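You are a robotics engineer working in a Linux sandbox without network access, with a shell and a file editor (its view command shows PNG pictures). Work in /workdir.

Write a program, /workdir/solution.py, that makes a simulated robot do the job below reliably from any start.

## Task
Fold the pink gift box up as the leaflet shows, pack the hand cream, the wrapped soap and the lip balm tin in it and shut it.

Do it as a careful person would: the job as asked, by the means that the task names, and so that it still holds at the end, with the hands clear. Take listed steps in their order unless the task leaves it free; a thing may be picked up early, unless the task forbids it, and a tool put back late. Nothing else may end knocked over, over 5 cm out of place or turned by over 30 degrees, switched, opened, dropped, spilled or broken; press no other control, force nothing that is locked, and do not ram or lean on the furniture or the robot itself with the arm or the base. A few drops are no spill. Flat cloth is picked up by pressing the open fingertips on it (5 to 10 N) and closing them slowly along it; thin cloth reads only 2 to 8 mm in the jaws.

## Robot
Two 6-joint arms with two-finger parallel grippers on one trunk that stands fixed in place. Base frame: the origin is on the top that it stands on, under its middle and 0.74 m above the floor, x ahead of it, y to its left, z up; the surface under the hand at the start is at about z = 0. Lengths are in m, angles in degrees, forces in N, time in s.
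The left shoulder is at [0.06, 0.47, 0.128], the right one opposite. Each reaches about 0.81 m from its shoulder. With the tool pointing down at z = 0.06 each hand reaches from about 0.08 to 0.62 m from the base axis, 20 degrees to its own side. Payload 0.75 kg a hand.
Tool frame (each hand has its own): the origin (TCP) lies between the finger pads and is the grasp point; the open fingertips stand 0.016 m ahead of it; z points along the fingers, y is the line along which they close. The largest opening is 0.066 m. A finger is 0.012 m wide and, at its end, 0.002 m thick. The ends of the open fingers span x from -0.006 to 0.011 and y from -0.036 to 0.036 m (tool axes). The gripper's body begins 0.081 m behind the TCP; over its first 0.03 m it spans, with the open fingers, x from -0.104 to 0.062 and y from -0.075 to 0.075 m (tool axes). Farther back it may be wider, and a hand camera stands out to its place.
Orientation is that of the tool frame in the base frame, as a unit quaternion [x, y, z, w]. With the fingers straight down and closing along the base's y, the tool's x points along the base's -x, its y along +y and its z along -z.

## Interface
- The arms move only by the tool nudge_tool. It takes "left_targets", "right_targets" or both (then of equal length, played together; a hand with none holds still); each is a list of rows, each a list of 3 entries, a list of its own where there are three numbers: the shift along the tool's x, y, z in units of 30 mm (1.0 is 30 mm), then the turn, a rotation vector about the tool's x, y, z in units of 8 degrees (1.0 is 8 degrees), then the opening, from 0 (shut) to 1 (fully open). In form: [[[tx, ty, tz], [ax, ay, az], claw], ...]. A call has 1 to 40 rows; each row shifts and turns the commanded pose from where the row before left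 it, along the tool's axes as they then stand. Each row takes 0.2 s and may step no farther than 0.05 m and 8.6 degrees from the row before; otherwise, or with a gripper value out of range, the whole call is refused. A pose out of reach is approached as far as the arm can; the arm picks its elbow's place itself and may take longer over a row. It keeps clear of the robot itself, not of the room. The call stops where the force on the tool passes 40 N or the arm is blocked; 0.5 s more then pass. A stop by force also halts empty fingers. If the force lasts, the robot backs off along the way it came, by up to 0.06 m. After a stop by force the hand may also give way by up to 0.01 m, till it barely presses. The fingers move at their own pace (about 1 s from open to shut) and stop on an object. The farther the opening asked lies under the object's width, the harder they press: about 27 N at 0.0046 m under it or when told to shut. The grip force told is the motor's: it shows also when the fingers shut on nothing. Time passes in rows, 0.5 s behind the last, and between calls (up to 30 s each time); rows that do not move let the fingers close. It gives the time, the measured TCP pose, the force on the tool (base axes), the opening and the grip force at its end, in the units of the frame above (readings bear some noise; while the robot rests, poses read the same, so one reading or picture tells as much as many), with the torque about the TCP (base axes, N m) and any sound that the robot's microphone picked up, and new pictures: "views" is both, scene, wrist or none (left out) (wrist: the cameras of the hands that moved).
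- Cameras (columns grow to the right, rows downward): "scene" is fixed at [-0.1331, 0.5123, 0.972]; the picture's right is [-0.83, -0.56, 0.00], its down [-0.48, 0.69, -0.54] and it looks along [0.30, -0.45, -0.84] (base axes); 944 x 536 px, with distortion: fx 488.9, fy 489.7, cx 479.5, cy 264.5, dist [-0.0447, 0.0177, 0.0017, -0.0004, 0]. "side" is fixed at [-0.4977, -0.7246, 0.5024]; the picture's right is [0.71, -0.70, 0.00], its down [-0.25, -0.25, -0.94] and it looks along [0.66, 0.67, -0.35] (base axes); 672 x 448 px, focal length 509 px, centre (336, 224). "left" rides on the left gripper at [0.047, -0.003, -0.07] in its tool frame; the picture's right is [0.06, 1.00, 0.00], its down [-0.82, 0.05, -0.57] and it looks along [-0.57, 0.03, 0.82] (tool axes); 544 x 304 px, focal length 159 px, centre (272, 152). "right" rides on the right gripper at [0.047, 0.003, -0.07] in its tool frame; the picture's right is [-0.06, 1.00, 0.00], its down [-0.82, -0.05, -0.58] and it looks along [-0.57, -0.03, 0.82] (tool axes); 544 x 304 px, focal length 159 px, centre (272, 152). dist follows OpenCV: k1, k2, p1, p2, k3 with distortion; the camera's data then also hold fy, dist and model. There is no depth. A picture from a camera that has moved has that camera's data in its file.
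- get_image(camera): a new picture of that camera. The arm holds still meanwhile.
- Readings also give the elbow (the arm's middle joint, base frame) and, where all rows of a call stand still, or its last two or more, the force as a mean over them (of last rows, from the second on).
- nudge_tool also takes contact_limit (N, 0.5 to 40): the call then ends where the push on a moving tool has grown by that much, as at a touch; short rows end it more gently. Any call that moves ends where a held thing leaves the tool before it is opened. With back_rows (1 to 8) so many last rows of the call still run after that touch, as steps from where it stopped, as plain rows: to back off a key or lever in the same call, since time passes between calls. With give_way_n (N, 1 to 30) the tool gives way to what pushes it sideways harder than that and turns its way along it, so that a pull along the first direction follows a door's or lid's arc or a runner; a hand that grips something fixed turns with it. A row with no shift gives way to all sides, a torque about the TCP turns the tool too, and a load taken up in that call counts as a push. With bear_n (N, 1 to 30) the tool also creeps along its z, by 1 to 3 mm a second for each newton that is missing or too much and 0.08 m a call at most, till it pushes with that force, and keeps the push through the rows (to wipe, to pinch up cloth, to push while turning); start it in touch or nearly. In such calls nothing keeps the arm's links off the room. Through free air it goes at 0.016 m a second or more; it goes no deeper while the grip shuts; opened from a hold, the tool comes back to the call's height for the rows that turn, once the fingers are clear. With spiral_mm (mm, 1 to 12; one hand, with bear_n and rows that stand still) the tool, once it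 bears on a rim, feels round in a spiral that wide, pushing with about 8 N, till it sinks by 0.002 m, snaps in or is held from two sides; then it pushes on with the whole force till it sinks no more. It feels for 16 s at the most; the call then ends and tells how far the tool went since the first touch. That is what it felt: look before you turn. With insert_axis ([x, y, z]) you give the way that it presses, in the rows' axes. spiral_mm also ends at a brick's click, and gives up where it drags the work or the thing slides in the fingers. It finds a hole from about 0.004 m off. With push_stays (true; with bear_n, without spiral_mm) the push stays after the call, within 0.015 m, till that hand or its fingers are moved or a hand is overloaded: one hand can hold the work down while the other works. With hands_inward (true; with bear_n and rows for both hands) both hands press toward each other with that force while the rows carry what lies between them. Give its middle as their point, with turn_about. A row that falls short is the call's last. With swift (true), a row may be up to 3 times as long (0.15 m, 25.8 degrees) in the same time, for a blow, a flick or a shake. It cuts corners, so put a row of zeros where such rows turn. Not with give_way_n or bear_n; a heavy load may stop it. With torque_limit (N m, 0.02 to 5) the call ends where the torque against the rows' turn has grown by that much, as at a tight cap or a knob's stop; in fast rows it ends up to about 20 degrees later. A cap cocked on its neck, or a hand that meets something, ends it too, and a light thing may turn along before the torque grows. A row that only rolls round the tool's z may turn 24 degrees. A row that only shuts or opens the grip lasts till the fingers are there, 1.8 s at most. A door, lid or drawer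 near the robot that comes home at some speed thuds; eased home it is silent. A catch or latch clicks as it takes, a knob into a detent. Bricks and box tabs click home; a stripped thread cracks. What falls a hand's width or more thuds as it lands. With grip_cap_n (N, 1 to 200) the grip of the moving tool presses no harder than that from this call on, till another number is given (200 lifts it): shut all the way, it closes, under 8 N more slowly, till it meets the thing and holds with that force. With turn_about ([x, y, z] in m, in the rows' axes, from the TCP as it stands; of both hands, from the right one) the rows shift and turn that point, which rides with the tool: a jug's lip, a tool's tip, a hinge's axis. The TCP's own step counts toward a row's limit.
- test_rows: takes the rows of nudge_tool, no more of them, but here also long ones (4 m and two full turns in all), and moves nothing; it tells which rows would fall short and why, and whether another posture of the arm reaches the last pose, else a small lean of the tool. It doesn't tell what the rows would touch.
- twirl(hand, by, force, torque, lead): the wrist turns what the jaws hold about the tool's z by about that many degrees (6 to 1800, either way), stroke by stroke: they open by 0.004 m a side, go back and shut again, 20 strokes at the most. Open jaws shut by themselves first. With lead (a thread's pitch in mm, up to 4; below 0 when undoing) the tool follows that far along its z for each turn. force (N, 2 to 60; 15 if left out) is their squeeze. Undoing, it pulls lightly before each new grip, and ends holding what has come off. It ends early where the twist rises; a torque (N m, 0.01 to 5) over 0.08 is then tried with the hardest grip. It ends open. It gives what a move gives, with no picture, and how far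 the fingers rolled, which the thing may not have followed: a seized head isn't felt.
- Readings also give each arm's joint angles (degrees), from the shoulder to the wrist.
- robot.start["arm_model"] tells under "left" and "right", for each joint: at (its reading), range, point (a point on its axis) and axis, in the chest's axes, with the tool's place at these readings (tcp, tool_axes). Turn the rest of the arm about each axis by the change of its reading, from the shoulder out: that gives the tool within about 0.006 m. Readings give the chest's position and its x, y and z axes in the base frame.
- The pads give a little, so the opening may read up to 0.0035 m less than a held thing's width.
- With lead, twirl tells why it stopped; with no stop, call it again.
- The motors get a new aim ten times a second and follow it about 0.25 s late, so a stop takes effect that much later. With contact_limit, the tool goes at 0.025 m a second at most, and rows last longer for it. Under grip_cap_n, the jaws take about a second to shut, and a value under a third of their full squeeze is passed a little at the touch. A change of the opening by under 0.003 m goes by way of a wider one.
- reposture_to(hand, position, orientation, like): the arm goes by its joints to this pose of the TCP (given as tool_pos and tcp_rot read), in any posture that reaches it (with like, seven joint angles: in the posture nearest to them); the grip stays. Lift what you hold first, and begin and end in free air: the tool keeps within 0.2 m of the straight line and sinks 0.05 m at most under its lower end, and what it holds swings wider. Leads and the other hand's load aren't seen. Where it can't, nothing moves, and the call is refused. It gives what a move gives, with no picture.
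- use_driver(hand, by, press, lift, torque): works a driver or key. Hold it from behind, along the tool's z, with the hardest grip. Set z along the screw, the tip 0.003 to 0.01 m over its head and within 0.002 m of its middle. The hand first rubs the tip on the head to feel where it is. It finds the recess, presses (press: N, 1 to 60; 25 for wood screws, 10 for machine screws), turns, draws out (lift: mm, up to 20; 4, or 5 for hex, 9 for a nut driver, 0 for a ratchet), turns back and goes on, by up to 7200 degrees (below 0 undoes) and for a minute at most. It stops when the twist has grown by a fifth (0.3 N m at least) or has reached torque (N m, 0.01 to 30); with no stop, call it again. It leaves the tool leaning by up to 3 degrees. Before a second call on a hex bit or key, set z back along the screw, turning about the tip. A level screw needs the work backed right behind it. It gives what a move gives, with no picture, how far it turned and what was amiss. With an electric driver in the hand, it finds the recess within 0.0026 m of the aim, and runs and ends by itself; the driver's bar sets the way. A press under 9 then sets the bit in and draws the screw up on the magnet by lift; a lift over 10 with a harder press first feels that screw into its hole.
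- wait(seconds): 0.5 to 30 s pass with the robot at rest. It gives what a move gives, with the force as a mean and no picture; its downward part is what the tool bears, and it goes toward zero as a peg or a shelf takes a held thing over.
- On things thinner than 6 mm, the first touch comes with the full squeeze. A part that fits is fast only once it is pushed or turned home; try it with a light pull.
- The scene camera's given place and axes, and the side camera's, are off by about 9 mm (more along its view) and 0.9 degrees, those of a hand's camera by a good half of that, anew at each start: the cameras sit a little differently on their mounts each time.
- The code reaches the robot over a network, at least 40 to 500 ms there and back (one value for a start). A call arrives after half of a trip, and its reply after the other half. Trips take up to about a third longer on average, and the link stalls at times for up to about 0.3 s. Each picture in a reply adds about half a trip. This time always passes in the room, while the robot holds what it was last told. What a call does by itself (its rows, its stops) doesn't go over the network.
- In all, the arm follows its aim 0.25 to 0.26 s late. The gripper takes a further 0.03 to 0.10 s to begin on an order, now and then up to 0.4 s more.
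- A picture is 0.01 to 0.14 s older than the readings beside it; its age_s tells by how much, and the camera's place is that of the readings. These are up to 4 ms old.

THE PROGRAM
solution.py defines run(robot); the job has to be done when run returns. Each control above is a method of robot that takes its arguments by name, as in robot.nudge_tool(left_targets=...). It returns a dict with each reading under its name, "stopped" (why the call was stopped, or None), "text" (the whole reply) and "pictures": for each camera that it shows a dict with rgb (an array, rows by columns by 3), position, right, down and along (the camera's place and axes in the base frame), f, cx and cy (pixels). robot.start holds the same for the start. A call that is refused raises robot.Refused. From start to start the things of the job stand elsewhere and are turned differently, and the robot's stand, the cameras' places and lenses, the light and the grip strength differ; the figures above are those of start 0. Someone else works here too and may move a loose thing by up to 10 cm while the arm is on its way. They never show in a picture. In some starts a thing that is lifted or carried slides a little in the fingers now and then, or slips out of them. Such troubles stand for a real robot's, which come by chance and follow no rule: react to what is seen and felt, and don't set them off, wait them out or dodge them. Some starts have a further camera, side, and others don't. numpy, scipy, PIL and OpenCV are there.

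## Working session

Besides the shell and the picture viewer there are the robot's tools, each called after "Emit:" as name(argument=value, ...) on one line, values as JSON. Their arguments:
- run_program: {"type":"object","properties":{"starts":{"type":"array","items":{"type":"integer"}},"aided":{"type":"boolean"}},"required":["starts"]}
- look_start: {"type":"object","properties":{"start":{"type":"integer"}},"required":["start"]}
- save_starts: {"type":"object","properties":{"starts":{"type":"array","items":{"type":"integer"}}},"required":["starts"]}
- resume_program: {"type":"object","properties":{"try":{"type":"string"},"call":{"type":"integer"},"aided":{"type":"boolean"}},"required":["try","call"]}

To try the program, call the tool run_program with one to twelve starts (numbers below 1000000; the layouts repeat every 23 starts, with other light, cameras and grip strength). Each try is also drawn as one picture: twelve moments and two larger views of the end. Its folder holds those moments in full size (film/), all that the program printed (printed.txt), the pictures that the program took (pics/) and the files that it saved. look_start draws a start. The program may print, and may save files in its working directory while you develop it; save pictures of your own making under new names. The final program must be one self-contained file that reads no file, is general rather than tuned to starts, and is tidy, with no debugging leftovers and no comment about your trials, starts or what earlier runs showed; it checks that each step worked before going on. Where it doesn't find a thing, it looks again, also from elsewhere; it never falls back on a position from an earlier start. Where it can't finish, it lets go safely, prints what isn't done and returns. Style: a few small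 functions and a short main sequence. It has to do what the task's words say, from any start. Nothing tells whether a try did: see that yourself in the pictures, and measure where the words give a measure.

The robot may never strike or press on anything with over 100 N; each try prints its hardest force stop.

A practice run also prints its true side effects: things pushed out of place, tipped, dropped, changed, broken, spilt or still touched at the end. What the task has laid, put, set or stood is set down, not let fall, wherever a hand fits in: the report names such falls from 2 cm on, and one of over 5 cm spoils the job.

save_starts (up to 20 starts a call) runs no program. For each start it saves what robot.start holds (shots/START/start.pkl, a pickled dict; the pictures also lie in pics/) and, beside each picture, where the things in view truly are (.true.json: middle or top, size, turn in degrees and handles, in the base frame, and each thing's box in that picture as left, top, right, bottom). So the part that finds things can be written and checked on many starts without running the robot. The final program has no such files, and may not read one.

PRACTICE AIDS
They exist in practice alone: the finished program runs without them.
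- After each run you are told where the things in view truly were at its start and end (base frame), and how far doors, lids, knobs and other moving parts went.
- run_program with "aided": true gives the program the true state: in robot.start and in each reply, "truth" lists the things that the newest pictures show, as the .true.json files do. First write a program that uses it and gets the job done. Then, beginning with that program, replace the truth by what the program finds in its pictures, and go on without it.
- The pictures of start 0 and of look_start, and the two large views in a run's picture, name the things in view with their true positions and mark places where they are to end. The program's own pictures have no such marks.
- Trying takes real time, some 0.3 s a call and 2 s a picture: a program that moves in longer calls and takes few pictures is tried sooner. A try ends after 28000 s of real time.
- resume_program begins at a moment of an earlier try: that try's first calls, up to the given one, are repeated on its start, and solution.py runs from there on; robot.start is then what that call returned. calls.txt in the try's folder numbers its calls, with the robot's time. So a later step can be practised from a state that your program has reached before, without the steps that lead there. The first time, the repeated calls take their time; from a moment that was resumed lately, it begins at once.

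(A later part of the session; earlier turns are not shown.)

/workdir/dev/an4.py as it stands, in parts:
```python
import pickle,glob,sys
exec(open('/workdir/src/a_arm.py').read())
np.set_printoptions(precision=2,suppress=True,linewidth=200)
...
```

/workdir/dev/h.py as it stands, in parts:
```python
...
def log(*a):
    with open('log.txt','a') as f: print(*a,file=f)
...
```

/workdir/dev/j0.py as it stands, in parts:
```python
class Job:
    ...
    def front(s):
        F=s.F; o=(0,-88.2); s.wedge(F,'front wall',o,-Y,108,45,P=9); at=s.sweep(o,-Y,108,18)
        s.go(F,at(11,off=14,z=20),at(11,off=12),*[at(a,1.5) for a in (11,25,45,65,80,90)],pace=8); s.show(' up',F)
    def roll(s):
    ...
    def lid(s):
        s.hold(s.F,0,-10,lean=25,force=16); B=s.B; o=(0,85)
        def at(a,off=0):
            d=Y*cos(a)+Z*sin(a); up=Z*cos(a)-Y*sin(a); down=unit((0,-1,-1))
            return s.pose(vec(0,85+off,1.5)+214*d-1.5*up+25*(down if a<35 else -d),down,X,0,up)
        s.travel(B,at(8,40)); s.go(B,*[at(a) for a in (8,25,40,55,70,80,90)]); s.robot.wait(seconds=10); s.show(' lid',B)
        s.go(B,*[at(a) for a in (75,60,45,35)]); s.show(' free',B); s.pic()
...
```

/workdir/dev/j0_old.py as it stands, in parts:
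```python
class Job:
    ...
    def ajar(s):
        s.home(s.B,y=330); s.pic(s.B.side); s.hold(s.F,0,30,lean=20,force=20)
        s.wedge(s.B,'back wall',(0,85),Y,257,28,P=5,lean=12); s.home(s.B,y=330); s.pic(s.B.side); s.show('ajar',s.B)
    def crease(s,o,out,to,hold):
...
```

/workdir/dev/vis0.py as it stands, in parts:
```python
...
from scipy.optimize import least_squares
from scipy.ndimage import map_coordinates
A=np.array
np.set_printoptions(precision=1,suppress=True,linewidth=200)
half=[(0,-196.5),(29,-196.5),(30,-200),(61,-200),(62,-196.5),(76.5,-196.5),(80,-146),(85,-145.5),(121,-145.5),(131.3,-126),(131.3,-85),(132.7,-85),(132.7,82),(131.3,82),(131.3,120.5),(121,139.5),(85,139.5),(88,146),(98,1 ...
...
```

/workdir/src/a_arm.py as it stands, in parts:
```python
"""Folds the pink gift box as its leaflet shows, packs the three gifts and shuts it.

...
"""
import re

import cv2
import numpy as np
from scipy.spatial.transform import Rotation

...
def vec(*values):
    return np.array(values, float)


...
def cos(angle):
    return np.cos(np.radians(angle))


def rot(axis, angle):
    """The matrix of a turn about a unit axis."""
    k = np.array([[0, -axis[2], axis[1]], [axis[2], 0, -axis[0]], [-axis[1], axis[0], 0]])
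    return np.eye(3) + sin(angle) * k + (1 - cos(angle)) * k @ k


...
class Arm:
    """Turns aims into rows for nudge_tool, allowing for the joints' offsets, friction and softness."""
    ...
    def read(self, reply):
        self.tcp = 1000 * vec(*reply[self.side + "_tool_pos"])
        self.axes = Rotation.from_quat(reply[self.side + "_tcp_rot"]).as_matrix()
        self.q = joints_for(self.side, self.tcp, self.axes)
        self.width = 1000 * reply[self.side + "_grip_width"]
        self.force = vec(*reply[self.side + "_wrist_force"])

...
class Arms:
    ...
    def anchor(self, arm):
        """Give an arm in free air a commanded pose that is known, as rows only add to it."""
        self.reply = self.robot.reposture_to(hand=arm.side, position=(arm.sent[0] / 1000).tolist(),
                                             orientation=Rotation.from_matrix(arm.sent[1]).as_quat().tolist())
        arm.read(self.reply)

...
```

View /workdir/m0.png

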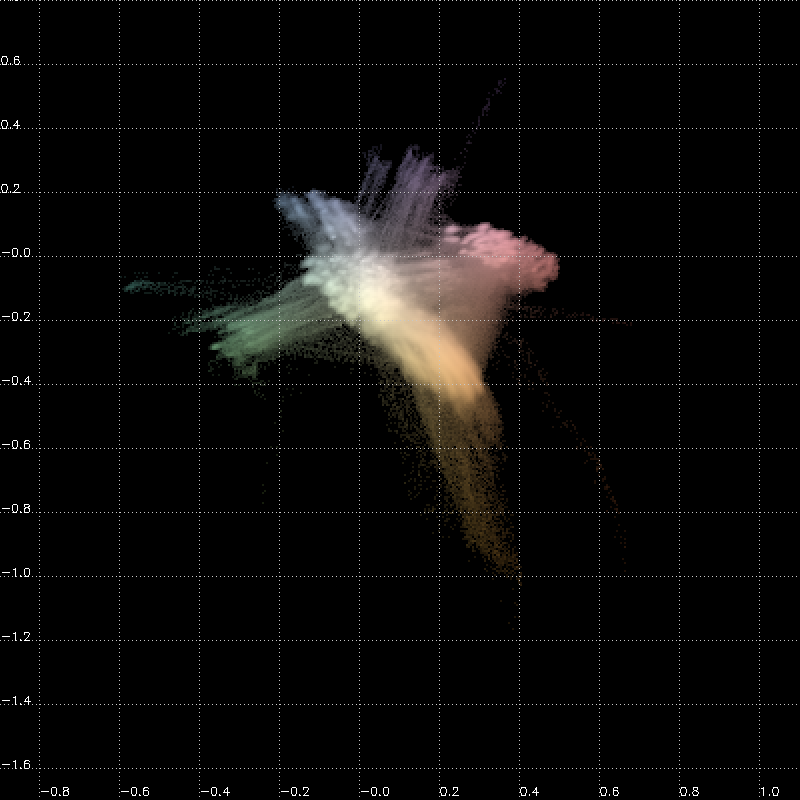

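View /workdir/t.png

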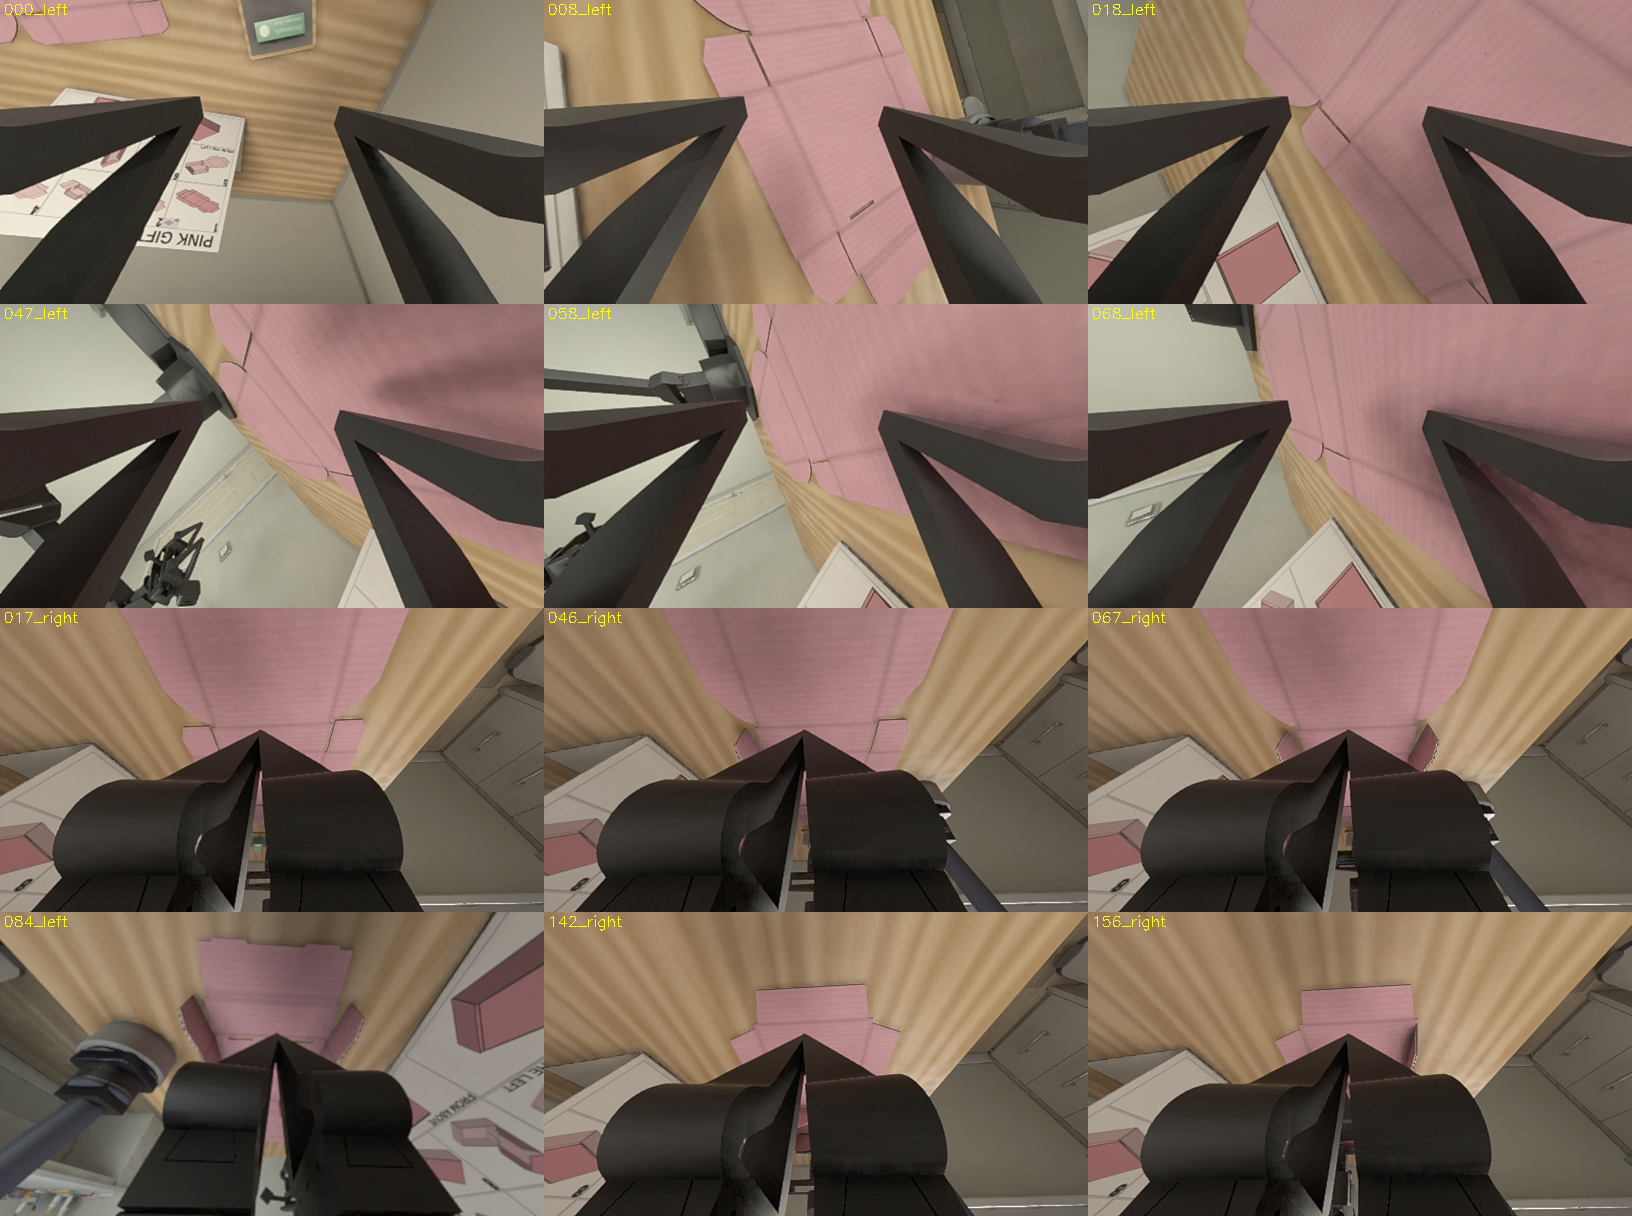

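```bash
cd /workdir; cat > src/b_see.py <<'E'


# ---------------------------------------------------------------- seeing

def frame(axes, origin):
    m = np.eye(4)
    m[:3, :3], m[:3, 3] = axes, origin
    return m


def small_move(six):
    """The frame of a shift and a rotation vector."""
    return frame(cv2.Rodrigues(np.radians(six[3:]))[0], six[:3])


def moved(m, points):
    return points @ m[:3, :3].T + m[:3, 3]


def ramp(value, low, high):
    return np.clip((value - low) / (high - low), 0, 1)


def sample(image, pixels):
    return map_coordinates(image, [pixels[..., 1], pixels[..., 0]], order=1, output=float)


class View:
    """A picture sorted by colours, with its camera's pose and how far that pose may be off."""

    def __init__(self, picture):
        self.pose = frame(np.column_stack([picture[k] for k in ("right", "down", "along")]),
                          1000 * vec(*picture["position"]))
        self.slack = vec(12, 12, 20, 1.2, 1.2, 1.2)
        self.focal, self.middle = vec(picture["f"], picture.get("fy", picture["f"])), vec(picture["cx"], picture["cy"])
        self.lens = picture.get("dist", np.zeros(5))
        rgb = cv2.GaussianBlur(np.float32(picture["rgb"]), (0, 0), 0.7) + 4
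        red, blue = np.log(rgb[..., 0] / rgb[..., 1]), np.log(rgb[..., 2] / rgb[..., 1])
        self.light = rgb.max(2)
        lit = self.light / np.percentile(self.light, 85)
        tint = red + blue - np.clip(np.median((red + blue)[(lit > 0.5) & (red + blue < 0.1)]), -0.2, 0)
        self.colours = {"pink": ramp(tint, 0.1, 0.4) * ramp(red - blue, 0.04, 0.12) * ramp(lit, 0.25, 0.35)}
        self.unhidden = np.float32((lit > 0.55) | ((lit > 0.25) & (red - blue > 0.35)))

    def project(self, points, shift=np.zeros(6)):
        """The pixels of points, and how many pixels a mm spans there."""
        p = moved(np.linalg.inv(self.pose @ small_move(shift)), points)
        depth = np.maximum(p[..., 2], 5)
        x, y = np.clip(p[..., 0] / depth, -20, 20), np.clip(p[..., 1] / depth, -20, 20)
        k1, k2, p1, p2, k3 = self.lens
        r2 = np.minimum(x * x + y * y, 3)
        swell = 1 + r2 * (k1 + r2 * (k2 + r2 * k3)) + 2 * (p1 * y + p2 * x)
        return np.stack([x * swell + p2 * r2, y * swell + p1 * r2], -1) * self.focal + self.middle, self.focal[0] / depth

    def unproject(self, pixel, height):
        """The point at this height that a pixel shows, roughly."""
        ray = self.pose[:3, :3] @ vec(*(pixel - self.middle) / self.focal, 1)
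        return self.pose[:3, 3] + ray * (height - self.pose[2, 3]) / min(ray[2], -0.01)


class Shape:
    """A thing of one colour. Its state begins with x, y and its turn; faces() gives its outlines."""

    def draw(self, view, state, scale=1.0):
        mask = np.zeros((np.array(view.light.shape) * scale).round().astype(int), np.uint8)
        for face in self.faces(state):
            cv2.fillPoly(mask, [np.int32(8 * ((view.project(face)[0] + 0.5) * scale - 0.5))], 1, shift=3)
        return mask

    def evidence(self, view):
        """For each pixel 1 where it has the thing's colour, -1 where it hasn't and 0 where an arm may hide it."""
        colour = view.colours[self.colour]
        return colour - (1 - colour) * view.unhidden

    def score(self, views, state):
        return sum(float(self.evidence(view)[self.draw(view, state) > 0].sum()) for view in views)

    def search(self, view, turns, reach):
        """States at which the thing's silhouette fits best, one for each turn, within reach of where it was."""
        middle, per_mm = view.project(vec(*self.state[:2], self.height / 2))
        scale = min(1.0, 1 / (per_mm * self.grain))
        evidence = cv2.resize(self.evidence(view), None, fx=scale, fy=scale, interpolation=cv2.INTER_AREA)
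        pad, found = int(reach * per_mm * scale) + 1, []
        evidence = np.pad(np.float32(evidence), pad + 1)
        for turn in turns:
            state = self.state.copy()
            state[2] += turn
            mask = self.draw(view, state, scale)
            x, y, w, h = cv2.boundingRect(mask)
            if w:
                fits = cv2.matchTemplate(evidence[y + 1:y + h + 2 * pad + 1, x + 1:x + w + 2 * pad + 1],
                                         np.float32(mask[y:y + h, x:x + w]), cv2.TM_CCORR)
                shift = (vec(*cv2.minMaxLoc(fits)[3]) - pad) / scale
                state[:2] += (view.unproject(middle + shift, self.height / 2) - view.unproject(middle, self.height / 2))[:2]
            found.append(state)
        return sorted(found, key=lambda state: -self.score([view], state))

    def edges(self, view, state, radius):
        """Which points of the silhouette have an edge of the colour near them, where, and its direction."""
        outlines = [view.project(face) for face in self.faces(state, view.pose[:3, 3])]
        normals = []
        for pixels, _ in outlines:
            along = np.roll(pixels, -1, 0) - np.roll(pixels, 1, 0)
            out = along[:, ::-1] * vec(1, -1) / (np.linalg.norm(along, axis=1, keepdims=True) + 1e-9)
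            normals.append(out * np.sign(np.sum(pixels[:, 0] * along[:, 1])))
        pixels, per_mm, normals = *map(np.concatenate, zip(*outlines)), np.concatenate(normals)
        beyond = normals * (2 + 3 * per_mm[:, None])
        shown = np.all((pixels > 0) & (pixels < view.light.shape[::-1]), 1)
        index = np.flatnonzero(shown & (sample(self.draw(view, state), pixels + beyond) == 0))
        steps, colour, out = np.linspace(-radius, radius, 61), view.colours[self.colour], normals[index, None]
        lines = pixels[index, None] + out * steps[:, None]
        fall = sample(colour, lines - out) - sample(colour, lines + out)
        fall *= (sample(self.evidence(view), lines + beyond[index, None]) < -0.5) * (1 - 0.3 * (steps / radius)**2)
        good = fall.max(1) > 0.3
        return index[good], lines[good, fall.argmax(1)[good]], normals[index[good]], per_mm[index[good]]

    def fit(self, views, slack, radii=(20, 14, 9, 6, 4, 3, 3)):
        """Adjust the state and the views' poses till the silhouette lies on the edges, sought within radii (mm).

        Tells how many points of it then do so.
        """
        size, given = len(self.state), [view.pose for view in views]
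        spread = np.concatenate([slack, *(view.slack for view in views)])
        change, first, agree = np.zeros(len(spread)), self.state, 0
        for radius in radii:
            misses, slopes = [], []
            for i, view in enumerate(views):
                per_mm = view.focal[0] / np.linalg.norm(view.pose[:3, 3] - vec(*self.state[:2], 0))
                index, pixels, normals, per_mm = self.edges(view, self.state, 1 + radius * per_mm)

                def miss(step):
                    points = np.concatenate(self.faces(self.state + step[:size], view.pose[:3, 3], self.state))[index]
                    seen = view.project(points, step[size + 6 * i:][:6])[0]
                    return np.sum((seen - pixels) * normals, 1) / np.hypot(0.3, 0.5 * per_mm)

                misses.append(miss(0 * change))
                slopes.append(np.zeros((len(index), len(spread))))
                for k in [*np.flatnonzero(slack), *range(size + 6 * i, size + 6 * i + 6)]:
                    slopes[-1][:, k] = (miss(0.01 * np.eye(len(spread))[k]) - misses[-1]) * spread[k] / 0.01
            misses, slopes, step = np.concatenate(misses), np.concatenate(slopes), 0 * change
            for width in (2 * radius, radius, radius / 2, radius / 2):
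                weighted = slopes.T / (1 + ((misses + slopes @ step) / width)**2)**2 / 4
                step = -np.linalg.solve(weighted @ slopes + np.eye(len(step)), weighted @ misses + change)
            change = change + step
            self.state, agree = first + (change * spread)[:size], int(np.sum(abs(misses + slopes @ step) < 2))
            for view, pose, shift in zip(views, given, (change * spread)[size:].reshape(-1, 6)):
                view.pose = pose @ small_move(shift)
        return agree


def outline(*corners):
    """Points at most 4 mm apart round a polygon."""
    corners = np.c_[np.array(corners, float), np.zeros(len(corners))]
    return np.concatenate([np.linspace(a, b, int(np.linalg.norm(b - a) / 4) + 1, endpoint=False)
                           for a, b in zip(corners, np.roll(corners, -1, 0))])


def mirrored(*half):
    return outline(*half, *((-x, y) for x, y in half[::-1]))


def blank():
    """The flat box, its y toward the lid. Each panel: parent, a point on its crease, the way from there, outline."""
    panels = {
        "floor": (None, 0 * Y, Y, mirrored((81.5, -88.2), (81.5, 85))),
        "front wall": ("floor", -88.2 * Y, -Y, mirrored((83, -139.1), (83, -88.2))),
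        "wall top": ("front wall", -139.1 * Y, -Y, mirrored((81, -146), (81, -139.1))),
        "inner wall": ("wall top", -146 * Y, -Y,
                       mirrored((29, -196.5), (30, -200), (61, -200), (62, -196.5), (76.5, -196.5), (80, -146))),
        "back wall": ("floor", 85 * Y, Y, mirrored((82, 85), (82, 135.9))),
        "lid": ("back wall", 135.9 * Y, Y, mirrored((77, 135.9), (77, 299))),
        "flap": ("lid", 299 * Y, Y, mirrored((72, 299), (60.5, 342)))}
    for name, sign in (("left", -1), ("right", 1)):
        for panel, (parent, crease, out, corners) in {
            "side": ("floor", 81.5 * X, X, [(81.5, -85), (132.7, -85), (132.7, 82), (81.5, 82)]),
            "front ear": (name + " side", -84.8 * Y, -Y,
                          [(85, -85), (85, -145.5), (121, -145.5), (131.3, -126), (131.3, -85)]),
            "back ear": (name + " side", 81.6 * Y, Y, [(85, 82), (85, 139.5), (121, 139.5), (131.3, 120.5), (131.3, 82)]),
            "wing": ("lid", 77 * X, X, [(77, 142), (88, 146), (98, 154), (110, 171), (120, 188.5), (120, 276), (77, 293)]),
        }.items():
            flip = vec(sign, 1, 1)
            panels[f"{name} {panel}"] = (parent, flip * crease, flip * out, flip * outline(*corners))
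    return panels


PANELS = blank()


class Box(Shape):
    """The gift box. Its state goes on with the angle of each panel's crease."""

    colour, height, grain = "pink", 3, 5

    def __init__(self, x, y):
        self.state, self.known = np.r_[x, y, np.zeros(1 + len(PANELS))], (None, None)

    @staticmethod
    def slot(panel):
        return 3 + list(PANELS).index(panel)

    def __getitem__(self, panel):
        return self.state[self.slot(panel)]

    def __setitem__(self, panel, angle):
        self.state[self.slot(panel)] = angle

    @staticmethod
    @functools.lru_cache(maxsize=64)
    def frames(*state):
        frames = {None: frame(rot(Z, state[2]), (*state[:2], 1.5))}
        for (name, (parent, crease, out, _)), angle in zip(PANELS.items(), state[3:]):
            turn = rot((out[1], -out[0], 0), angle)
            frames[name] = frames[parent] @ frame(turn, crease - turn @ crease)
        return frames

    def faces(self, state, eye=None, like=None):
        """Both faces of each panel or, given an eye, the one turned to it in the state like this."""
        frames, faces = self.frames(*state), []
        for name, (*_, points) in PANELS.items():
            if eye is None:
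                faces += [moved(frames[name], points + rise * Z) for rise in (-1.5, 1.5)]
            else:
                m = self.frames(*(state if like is None else like))[name]
                faces.append(moved(frames[name], points + 1.5 * np.sign(m[:3, 2] @ (eye - m[:3, 3])) * Z))
        return faces
E
python - <<'E'
from dev.ed import Ed
with Ed('/workdir/src/a_arm.py') as e:
    e.sub("import re\n","import functools\nimport re\n"); e.sub("from scipy.spatial","from scipy.ndimage import map_coordinates\nfrom scipy.optimize import least_squares\nfrom scipy.spatial")
E
cat > dev/L.py <<'E'
import pickle,json,glob,sys,time,os
exec(open('/workdir/src/a_arm.py').read()); exec(compile(open('/workdir/src/b_see.py').read(),'/workdir/src/b_see.py','exec'))
np.set_printoptions(precision=1,suppress=True,linewidth=200)
def truth(f):
    t=json.load(open(f)); return {x['name'].replace('pink gift box','').strip() or 'box':x for x in t['things']}
def overlay(rgb,view,shapes,sc=1):
    a=cv2.resize(rgb[...,::-1],None,fx=sc,fy=sc,interpolation=cv2.INTER_CUBIC).copy()
    for s in shapes:
        for f in s.faces(s.state,view.pose[:3,3]): cv2.polylines(a,[np.int32(8*((view.project(f)[0]+.5)*sc-.5))],True,(255,255,0),1,cv2.LINE_AA,3)
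    return a
def grid(ims,cols,f='/workdir/t.png'):
    h=max(a.shape[0] for a in ims); w=max(a.shape[1] for a in ims)
    ims=[cv2.copyMakeBorder(a,0,h-a.shape[0],0,w-a.shape[1],0) for a in ims]
    while len(ims)%cols: ims.append(ims[0]*0)
    cv2.imwrite(f,np.vstack([np.hstack(ims[i:i+cols]) for i in range(0,len(ims),cols)]))
def loadpic(f):
    p=json.load(open(f[:-4]+'.json')); p['rgb']=cv2.imread(f)[...,::-1]; return p
E
cat > dev/t1.py <<'E'
from L import *
ims=[]
for n in range(23):
    s=pickle.load(open(f'shots/{n}/start.pkl','rb')); T=truth(f'shots/{n}/pics/000_scene.true.json'); t0=time.time()
    v=View(s['pictures']['scene']); b=Box(200,0); c=b.search(v,range(0,360,10),300); res=[]
    for st in (c[0],next(x for x in c if cos(x[2]-c[0][2])<0)):
        b.state=st; b.state=b.search(v,range(-9,10,3),40)[0]; w=View(s['pictures']['scene']); k=b.fit([w],np.r_[30,30,10,np.zeros(len(PANELS))]); res.append((b.score([w],b.state),k,b.state,w))
    sc,k,b.state,w=max(res,key=lambda r:r[0]); t=T['box']
    print(n,[(round(r[0]),r[1]) for r in res],b.state[:2]-np.array(t['centre'][:2])*1000,round((b.state[2]-t['yaw']+180)%360-180,1),'%.1fs'%(time.time()-t0))
    m=w.project(vec(*b.state[:2],0)+rot(Z,b.state[2])@(70*Y))[0].astype(int); a=np.pad(overlay(s['pictures']['scene']['rgb'],w,[b]),((200,200),(200,200),(0,0)))
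    ims.append(a[m[1]+70:m[1]+330,m[0]+50:m[0]+350])
grid(ims,6)
E
python dev/t1.py
```

```text
0 [(17124, 373), (15604, 118)] [-0.5  3.8] 0.2 0.5s
1 [(39655, 308), (36010, 89)] [ -2.2 -17.6] -0.5 0.4s
2 [(18757, 288), (17644, 113)] [-6.1 -3.8] -0.1 0.4s
3 [(28330, 325), (25665, 117)] [ -1.3 -24.3] -0.8 0.5s
4 [(30017, 366), (27366, 116)] [-2.  5.] 1.0 0.4s
5 [(30991, 300), (28676, 94)] [  5.5 -11.5] -0.9 0.4s
6 [(21834, 306), (20319, 99)] [-14.9  -0.4] 0.5 0.5s
7 [(25179, 307), (23594, 100)] [-19.1   2.6] -0.2 0.5s
8 [(17381, 354), (15948, 131)] [  6.3 -11.6] -0.2 0.4s
9 [(25871, 361), (23746, 102)] [ 6.8 -2.3] -0.8 0.5s
10 [(22808, 293), (20179, 105)] [ 1.1 -1.6] 0.2 0.5s
11 [(42706, 358), (38164, 119)] [-0.5  0.4] -0.8 0.5s
12 [(34515, 383), (31504, 101)] [5.4 1.4] 0.2 0.5s
13 [(23200, 342), (21483, 82)] [-11.2   1.1] -1.0 0.5s
14 [(32137, 321), (29308, 95)] [-5.7  4. ] 0.7 0.5s
15 [(30716, 345), (28135, 123)] [-5.8 -1.9] 0.0 0.5s
16 [(17849, 292), (16987, 112)] [-5.7 -2.6] 0.0 0.5s
17 [(31832, 312), (28877, 75)] [-15.6  16.9] 1.1 0.5s
18 [(8059, 353), (7485, 146)] [-6.8 20.8] -0.4 0.5s
19 [(22909, 314), (19888, 115)] [ 0.6 -8.6] 0.3 0.5s
20 [(21965, 336), (15399, 51)] [13.1 -4.4] 0.3 0.5s
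21 [(12528, 319), (11307, 105)] [15.8 27.8] 1.3 0.5s
22 [(31074, 297), (29431, 92)] [-9.8 -5.6] 0.4 0.5s
```

View /workdir/t.png

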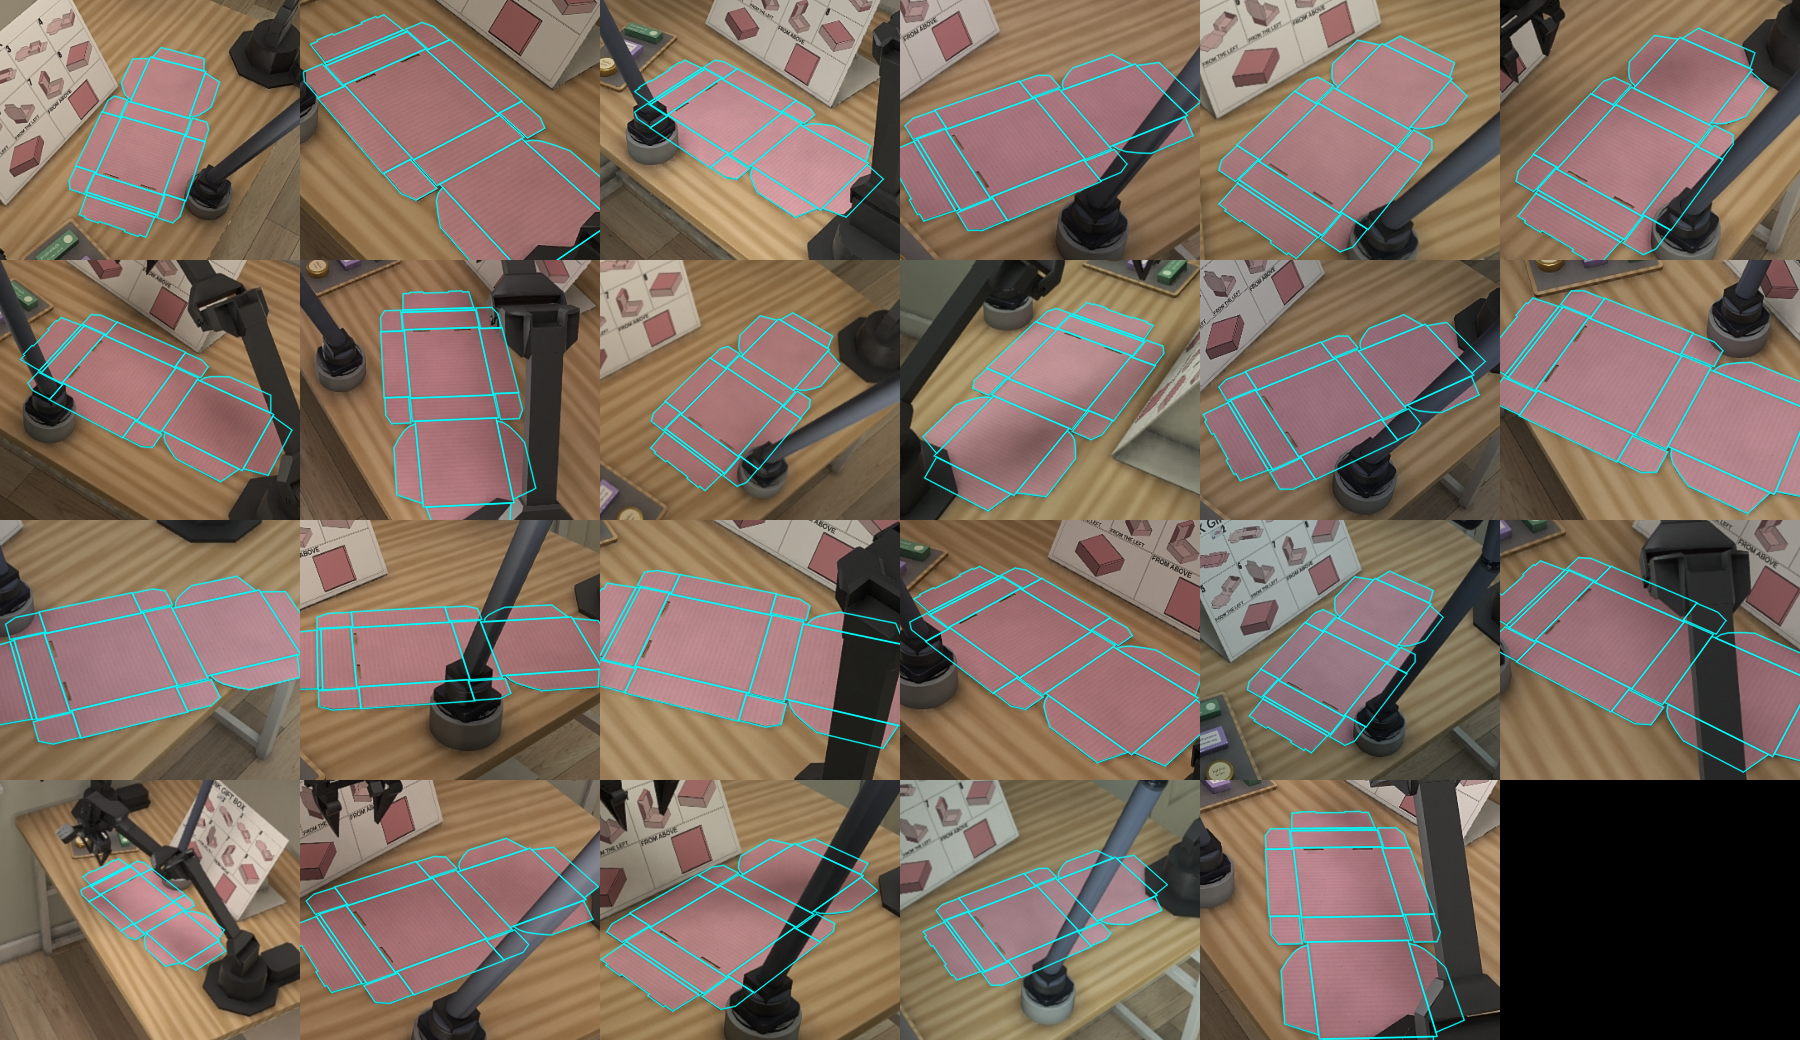

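```bash
cd /workdir; cat > dev/t2.py <<'E'
from L import *
def corners(light):
    big=cv2.resize(light,None,fx=4,fy=4,interpolation=cv2.INTER_CUBIC)
    dark=cv2.morphologyEx(np.uint8(big<0.52*np.median(light[60:160,250:295])),cv2.MORPH_OPEN,np.ones((9,9)))
    out=[]
    for sign,half in ((-1,dark[:,1087::-1]),(1,dark[:,1088:])):
        n,lab,st,_=cv2.connectedComponentsWithStats(np.ascontiguousarray(half[200:760,:560])); v,u=np.nonzero(lab==1+st[1:,4].argmax())
        near=u<u.min()+60; v,u=v[near]+200,u[near]
        for k in (np.argmin(u+1.0*v),np.argmin(u-0.1*v)): out.append([(1087.5+sign*(u[k]+0.5)+0.5)/4-0.5,(v[k]+0.5)/4-0.5])
    return np.array(out)
if __name__=='__main__':
  R=[];ims=[]
  for n in range(23):
    s=pickle.load(open(f'shots/{n}/start.pkl','rb'))
    for h in ('left','right'):
        v=View(s['pictures'][h]); a=Arm(h,s); M=np.linalg.inv(frame(a.axes,a.tcp))@v.pose; c=corners(v.light)
        rays=np.c_[(c-v.middle+0.5)/v.focal,np.ones(4)]@M[:3,:3].T; rays/=rays[:,2:]; o=[]
        for i in (0,1):
            d=a.width/(rays[2+i,1]-rays[i,1]); o+=list(M[:3,3]+d*(rays[i]+rays[2+i])/2)
        R.append(o); 
        if n in (0,5,8): print(n,h,M[:3,3],a.width,np.array(o))
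        im=cv2.resize(s['pictures'][h]['rgb'][80:160,180:364,::-1],None,fx=1.6,fy=1.6)
        for p in c: cv2.circle(im,np.int32(((p-(180,80)+.5)*1.6-.5).round()),1,(0,255,255),-1)
        ims.append(im)
  R=np.array(R); print(np.median(R,0),R.mean(0),R.std(0),np.median(R[:,:3]-R[:,3:],0)); grid(ims,6)
E
python dev/t2.py; python dev/an2.py runs/005_start5/log.pkl runs/005_start8/log.pkl | grep -A2 '^1 '
```

```text
0 left [ 47.3  -3.1 -70.3] 66.19999999999999 [ 4.8  0.1 18.6 -5.6  0.3 18.2]
0 right [ 47.6   2.8 -69.8] 65.69999999999999 [ 2.7  2.1 16.4 -7.3  1.9 15.6]
5 left [ 47.   -2.9 -70.2] 66.0 [ 5.3  1.8 23.2 -4.8  2.1 22.8]
5 right [ 47.2   2.9 -69.7] 66.0 [ 9.2 -6.  14.3 -0.4 -6.  13.5]
8 left [ 49.1  -2.5 -68.6] 66.0 [25.5 -1.6  5.7 15.4 -1.7  5.5]
8 right [ 48.9   3.4 -68.5] 66.10000000000001 [16.3  1.1 18.1  6.6  1.1 18.2]
[ 8.6  0.1 14.5 -1.5  0.2 14.5] [ 8.5 -0.1 14.4 -2.5 -0.1 14.2] [6.  3.5 4.6 8.3 3.5 4.7] [9.9 0.  0.2]
1 res [1.1 1.5 1.3 0.9 0.9 0.7] [1.6 2.4 1.8 1.  1.1 0.9]
   mount [-0.1  0.1  0.7  3.  -2.1 -7.4] off [ 0.6 -0.2  0.3 -0.6  1.   0.5] comp [ 0.  0. -0. -0.  0. -0.] lash [-0.  0. -0. -0.  0. -0.]
   mount [ 0.  -0.3 -2.9  0.2  3.3  2.5] off [-1.5 -0.4  0.1  2.9  1.2 -0.1] comp [ 0. -0.  0.  0. -0.  0.] lash [ 0.  0. -0.  0.  0.  0.]
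--
1 res [3.7 5.7 1.9 1.3 1.  1.1] [3.4 5.8 4.  1.9 1.7 1.2]
   mount [ 0.3 -0.6 -1.1 -6.5  0.2  1.7] off [ 0.3  1.1 -0.5 -0.7 -0.1 -1.2] comp [-0.  0.  0.  0.  0. -0.] lash [-0.  0. -0. -0. -0.  0.]
   mount [-0.5 -0.5  0.4 -4.8 -1.7 -0.5] off [ 0.6 -0.2 -0.1 -1.6 -0.5 -0.8] comp [-0. -0.  0.  0.  0. -0.] lash [-0.  0. -0. -0. -0. -0.]
```

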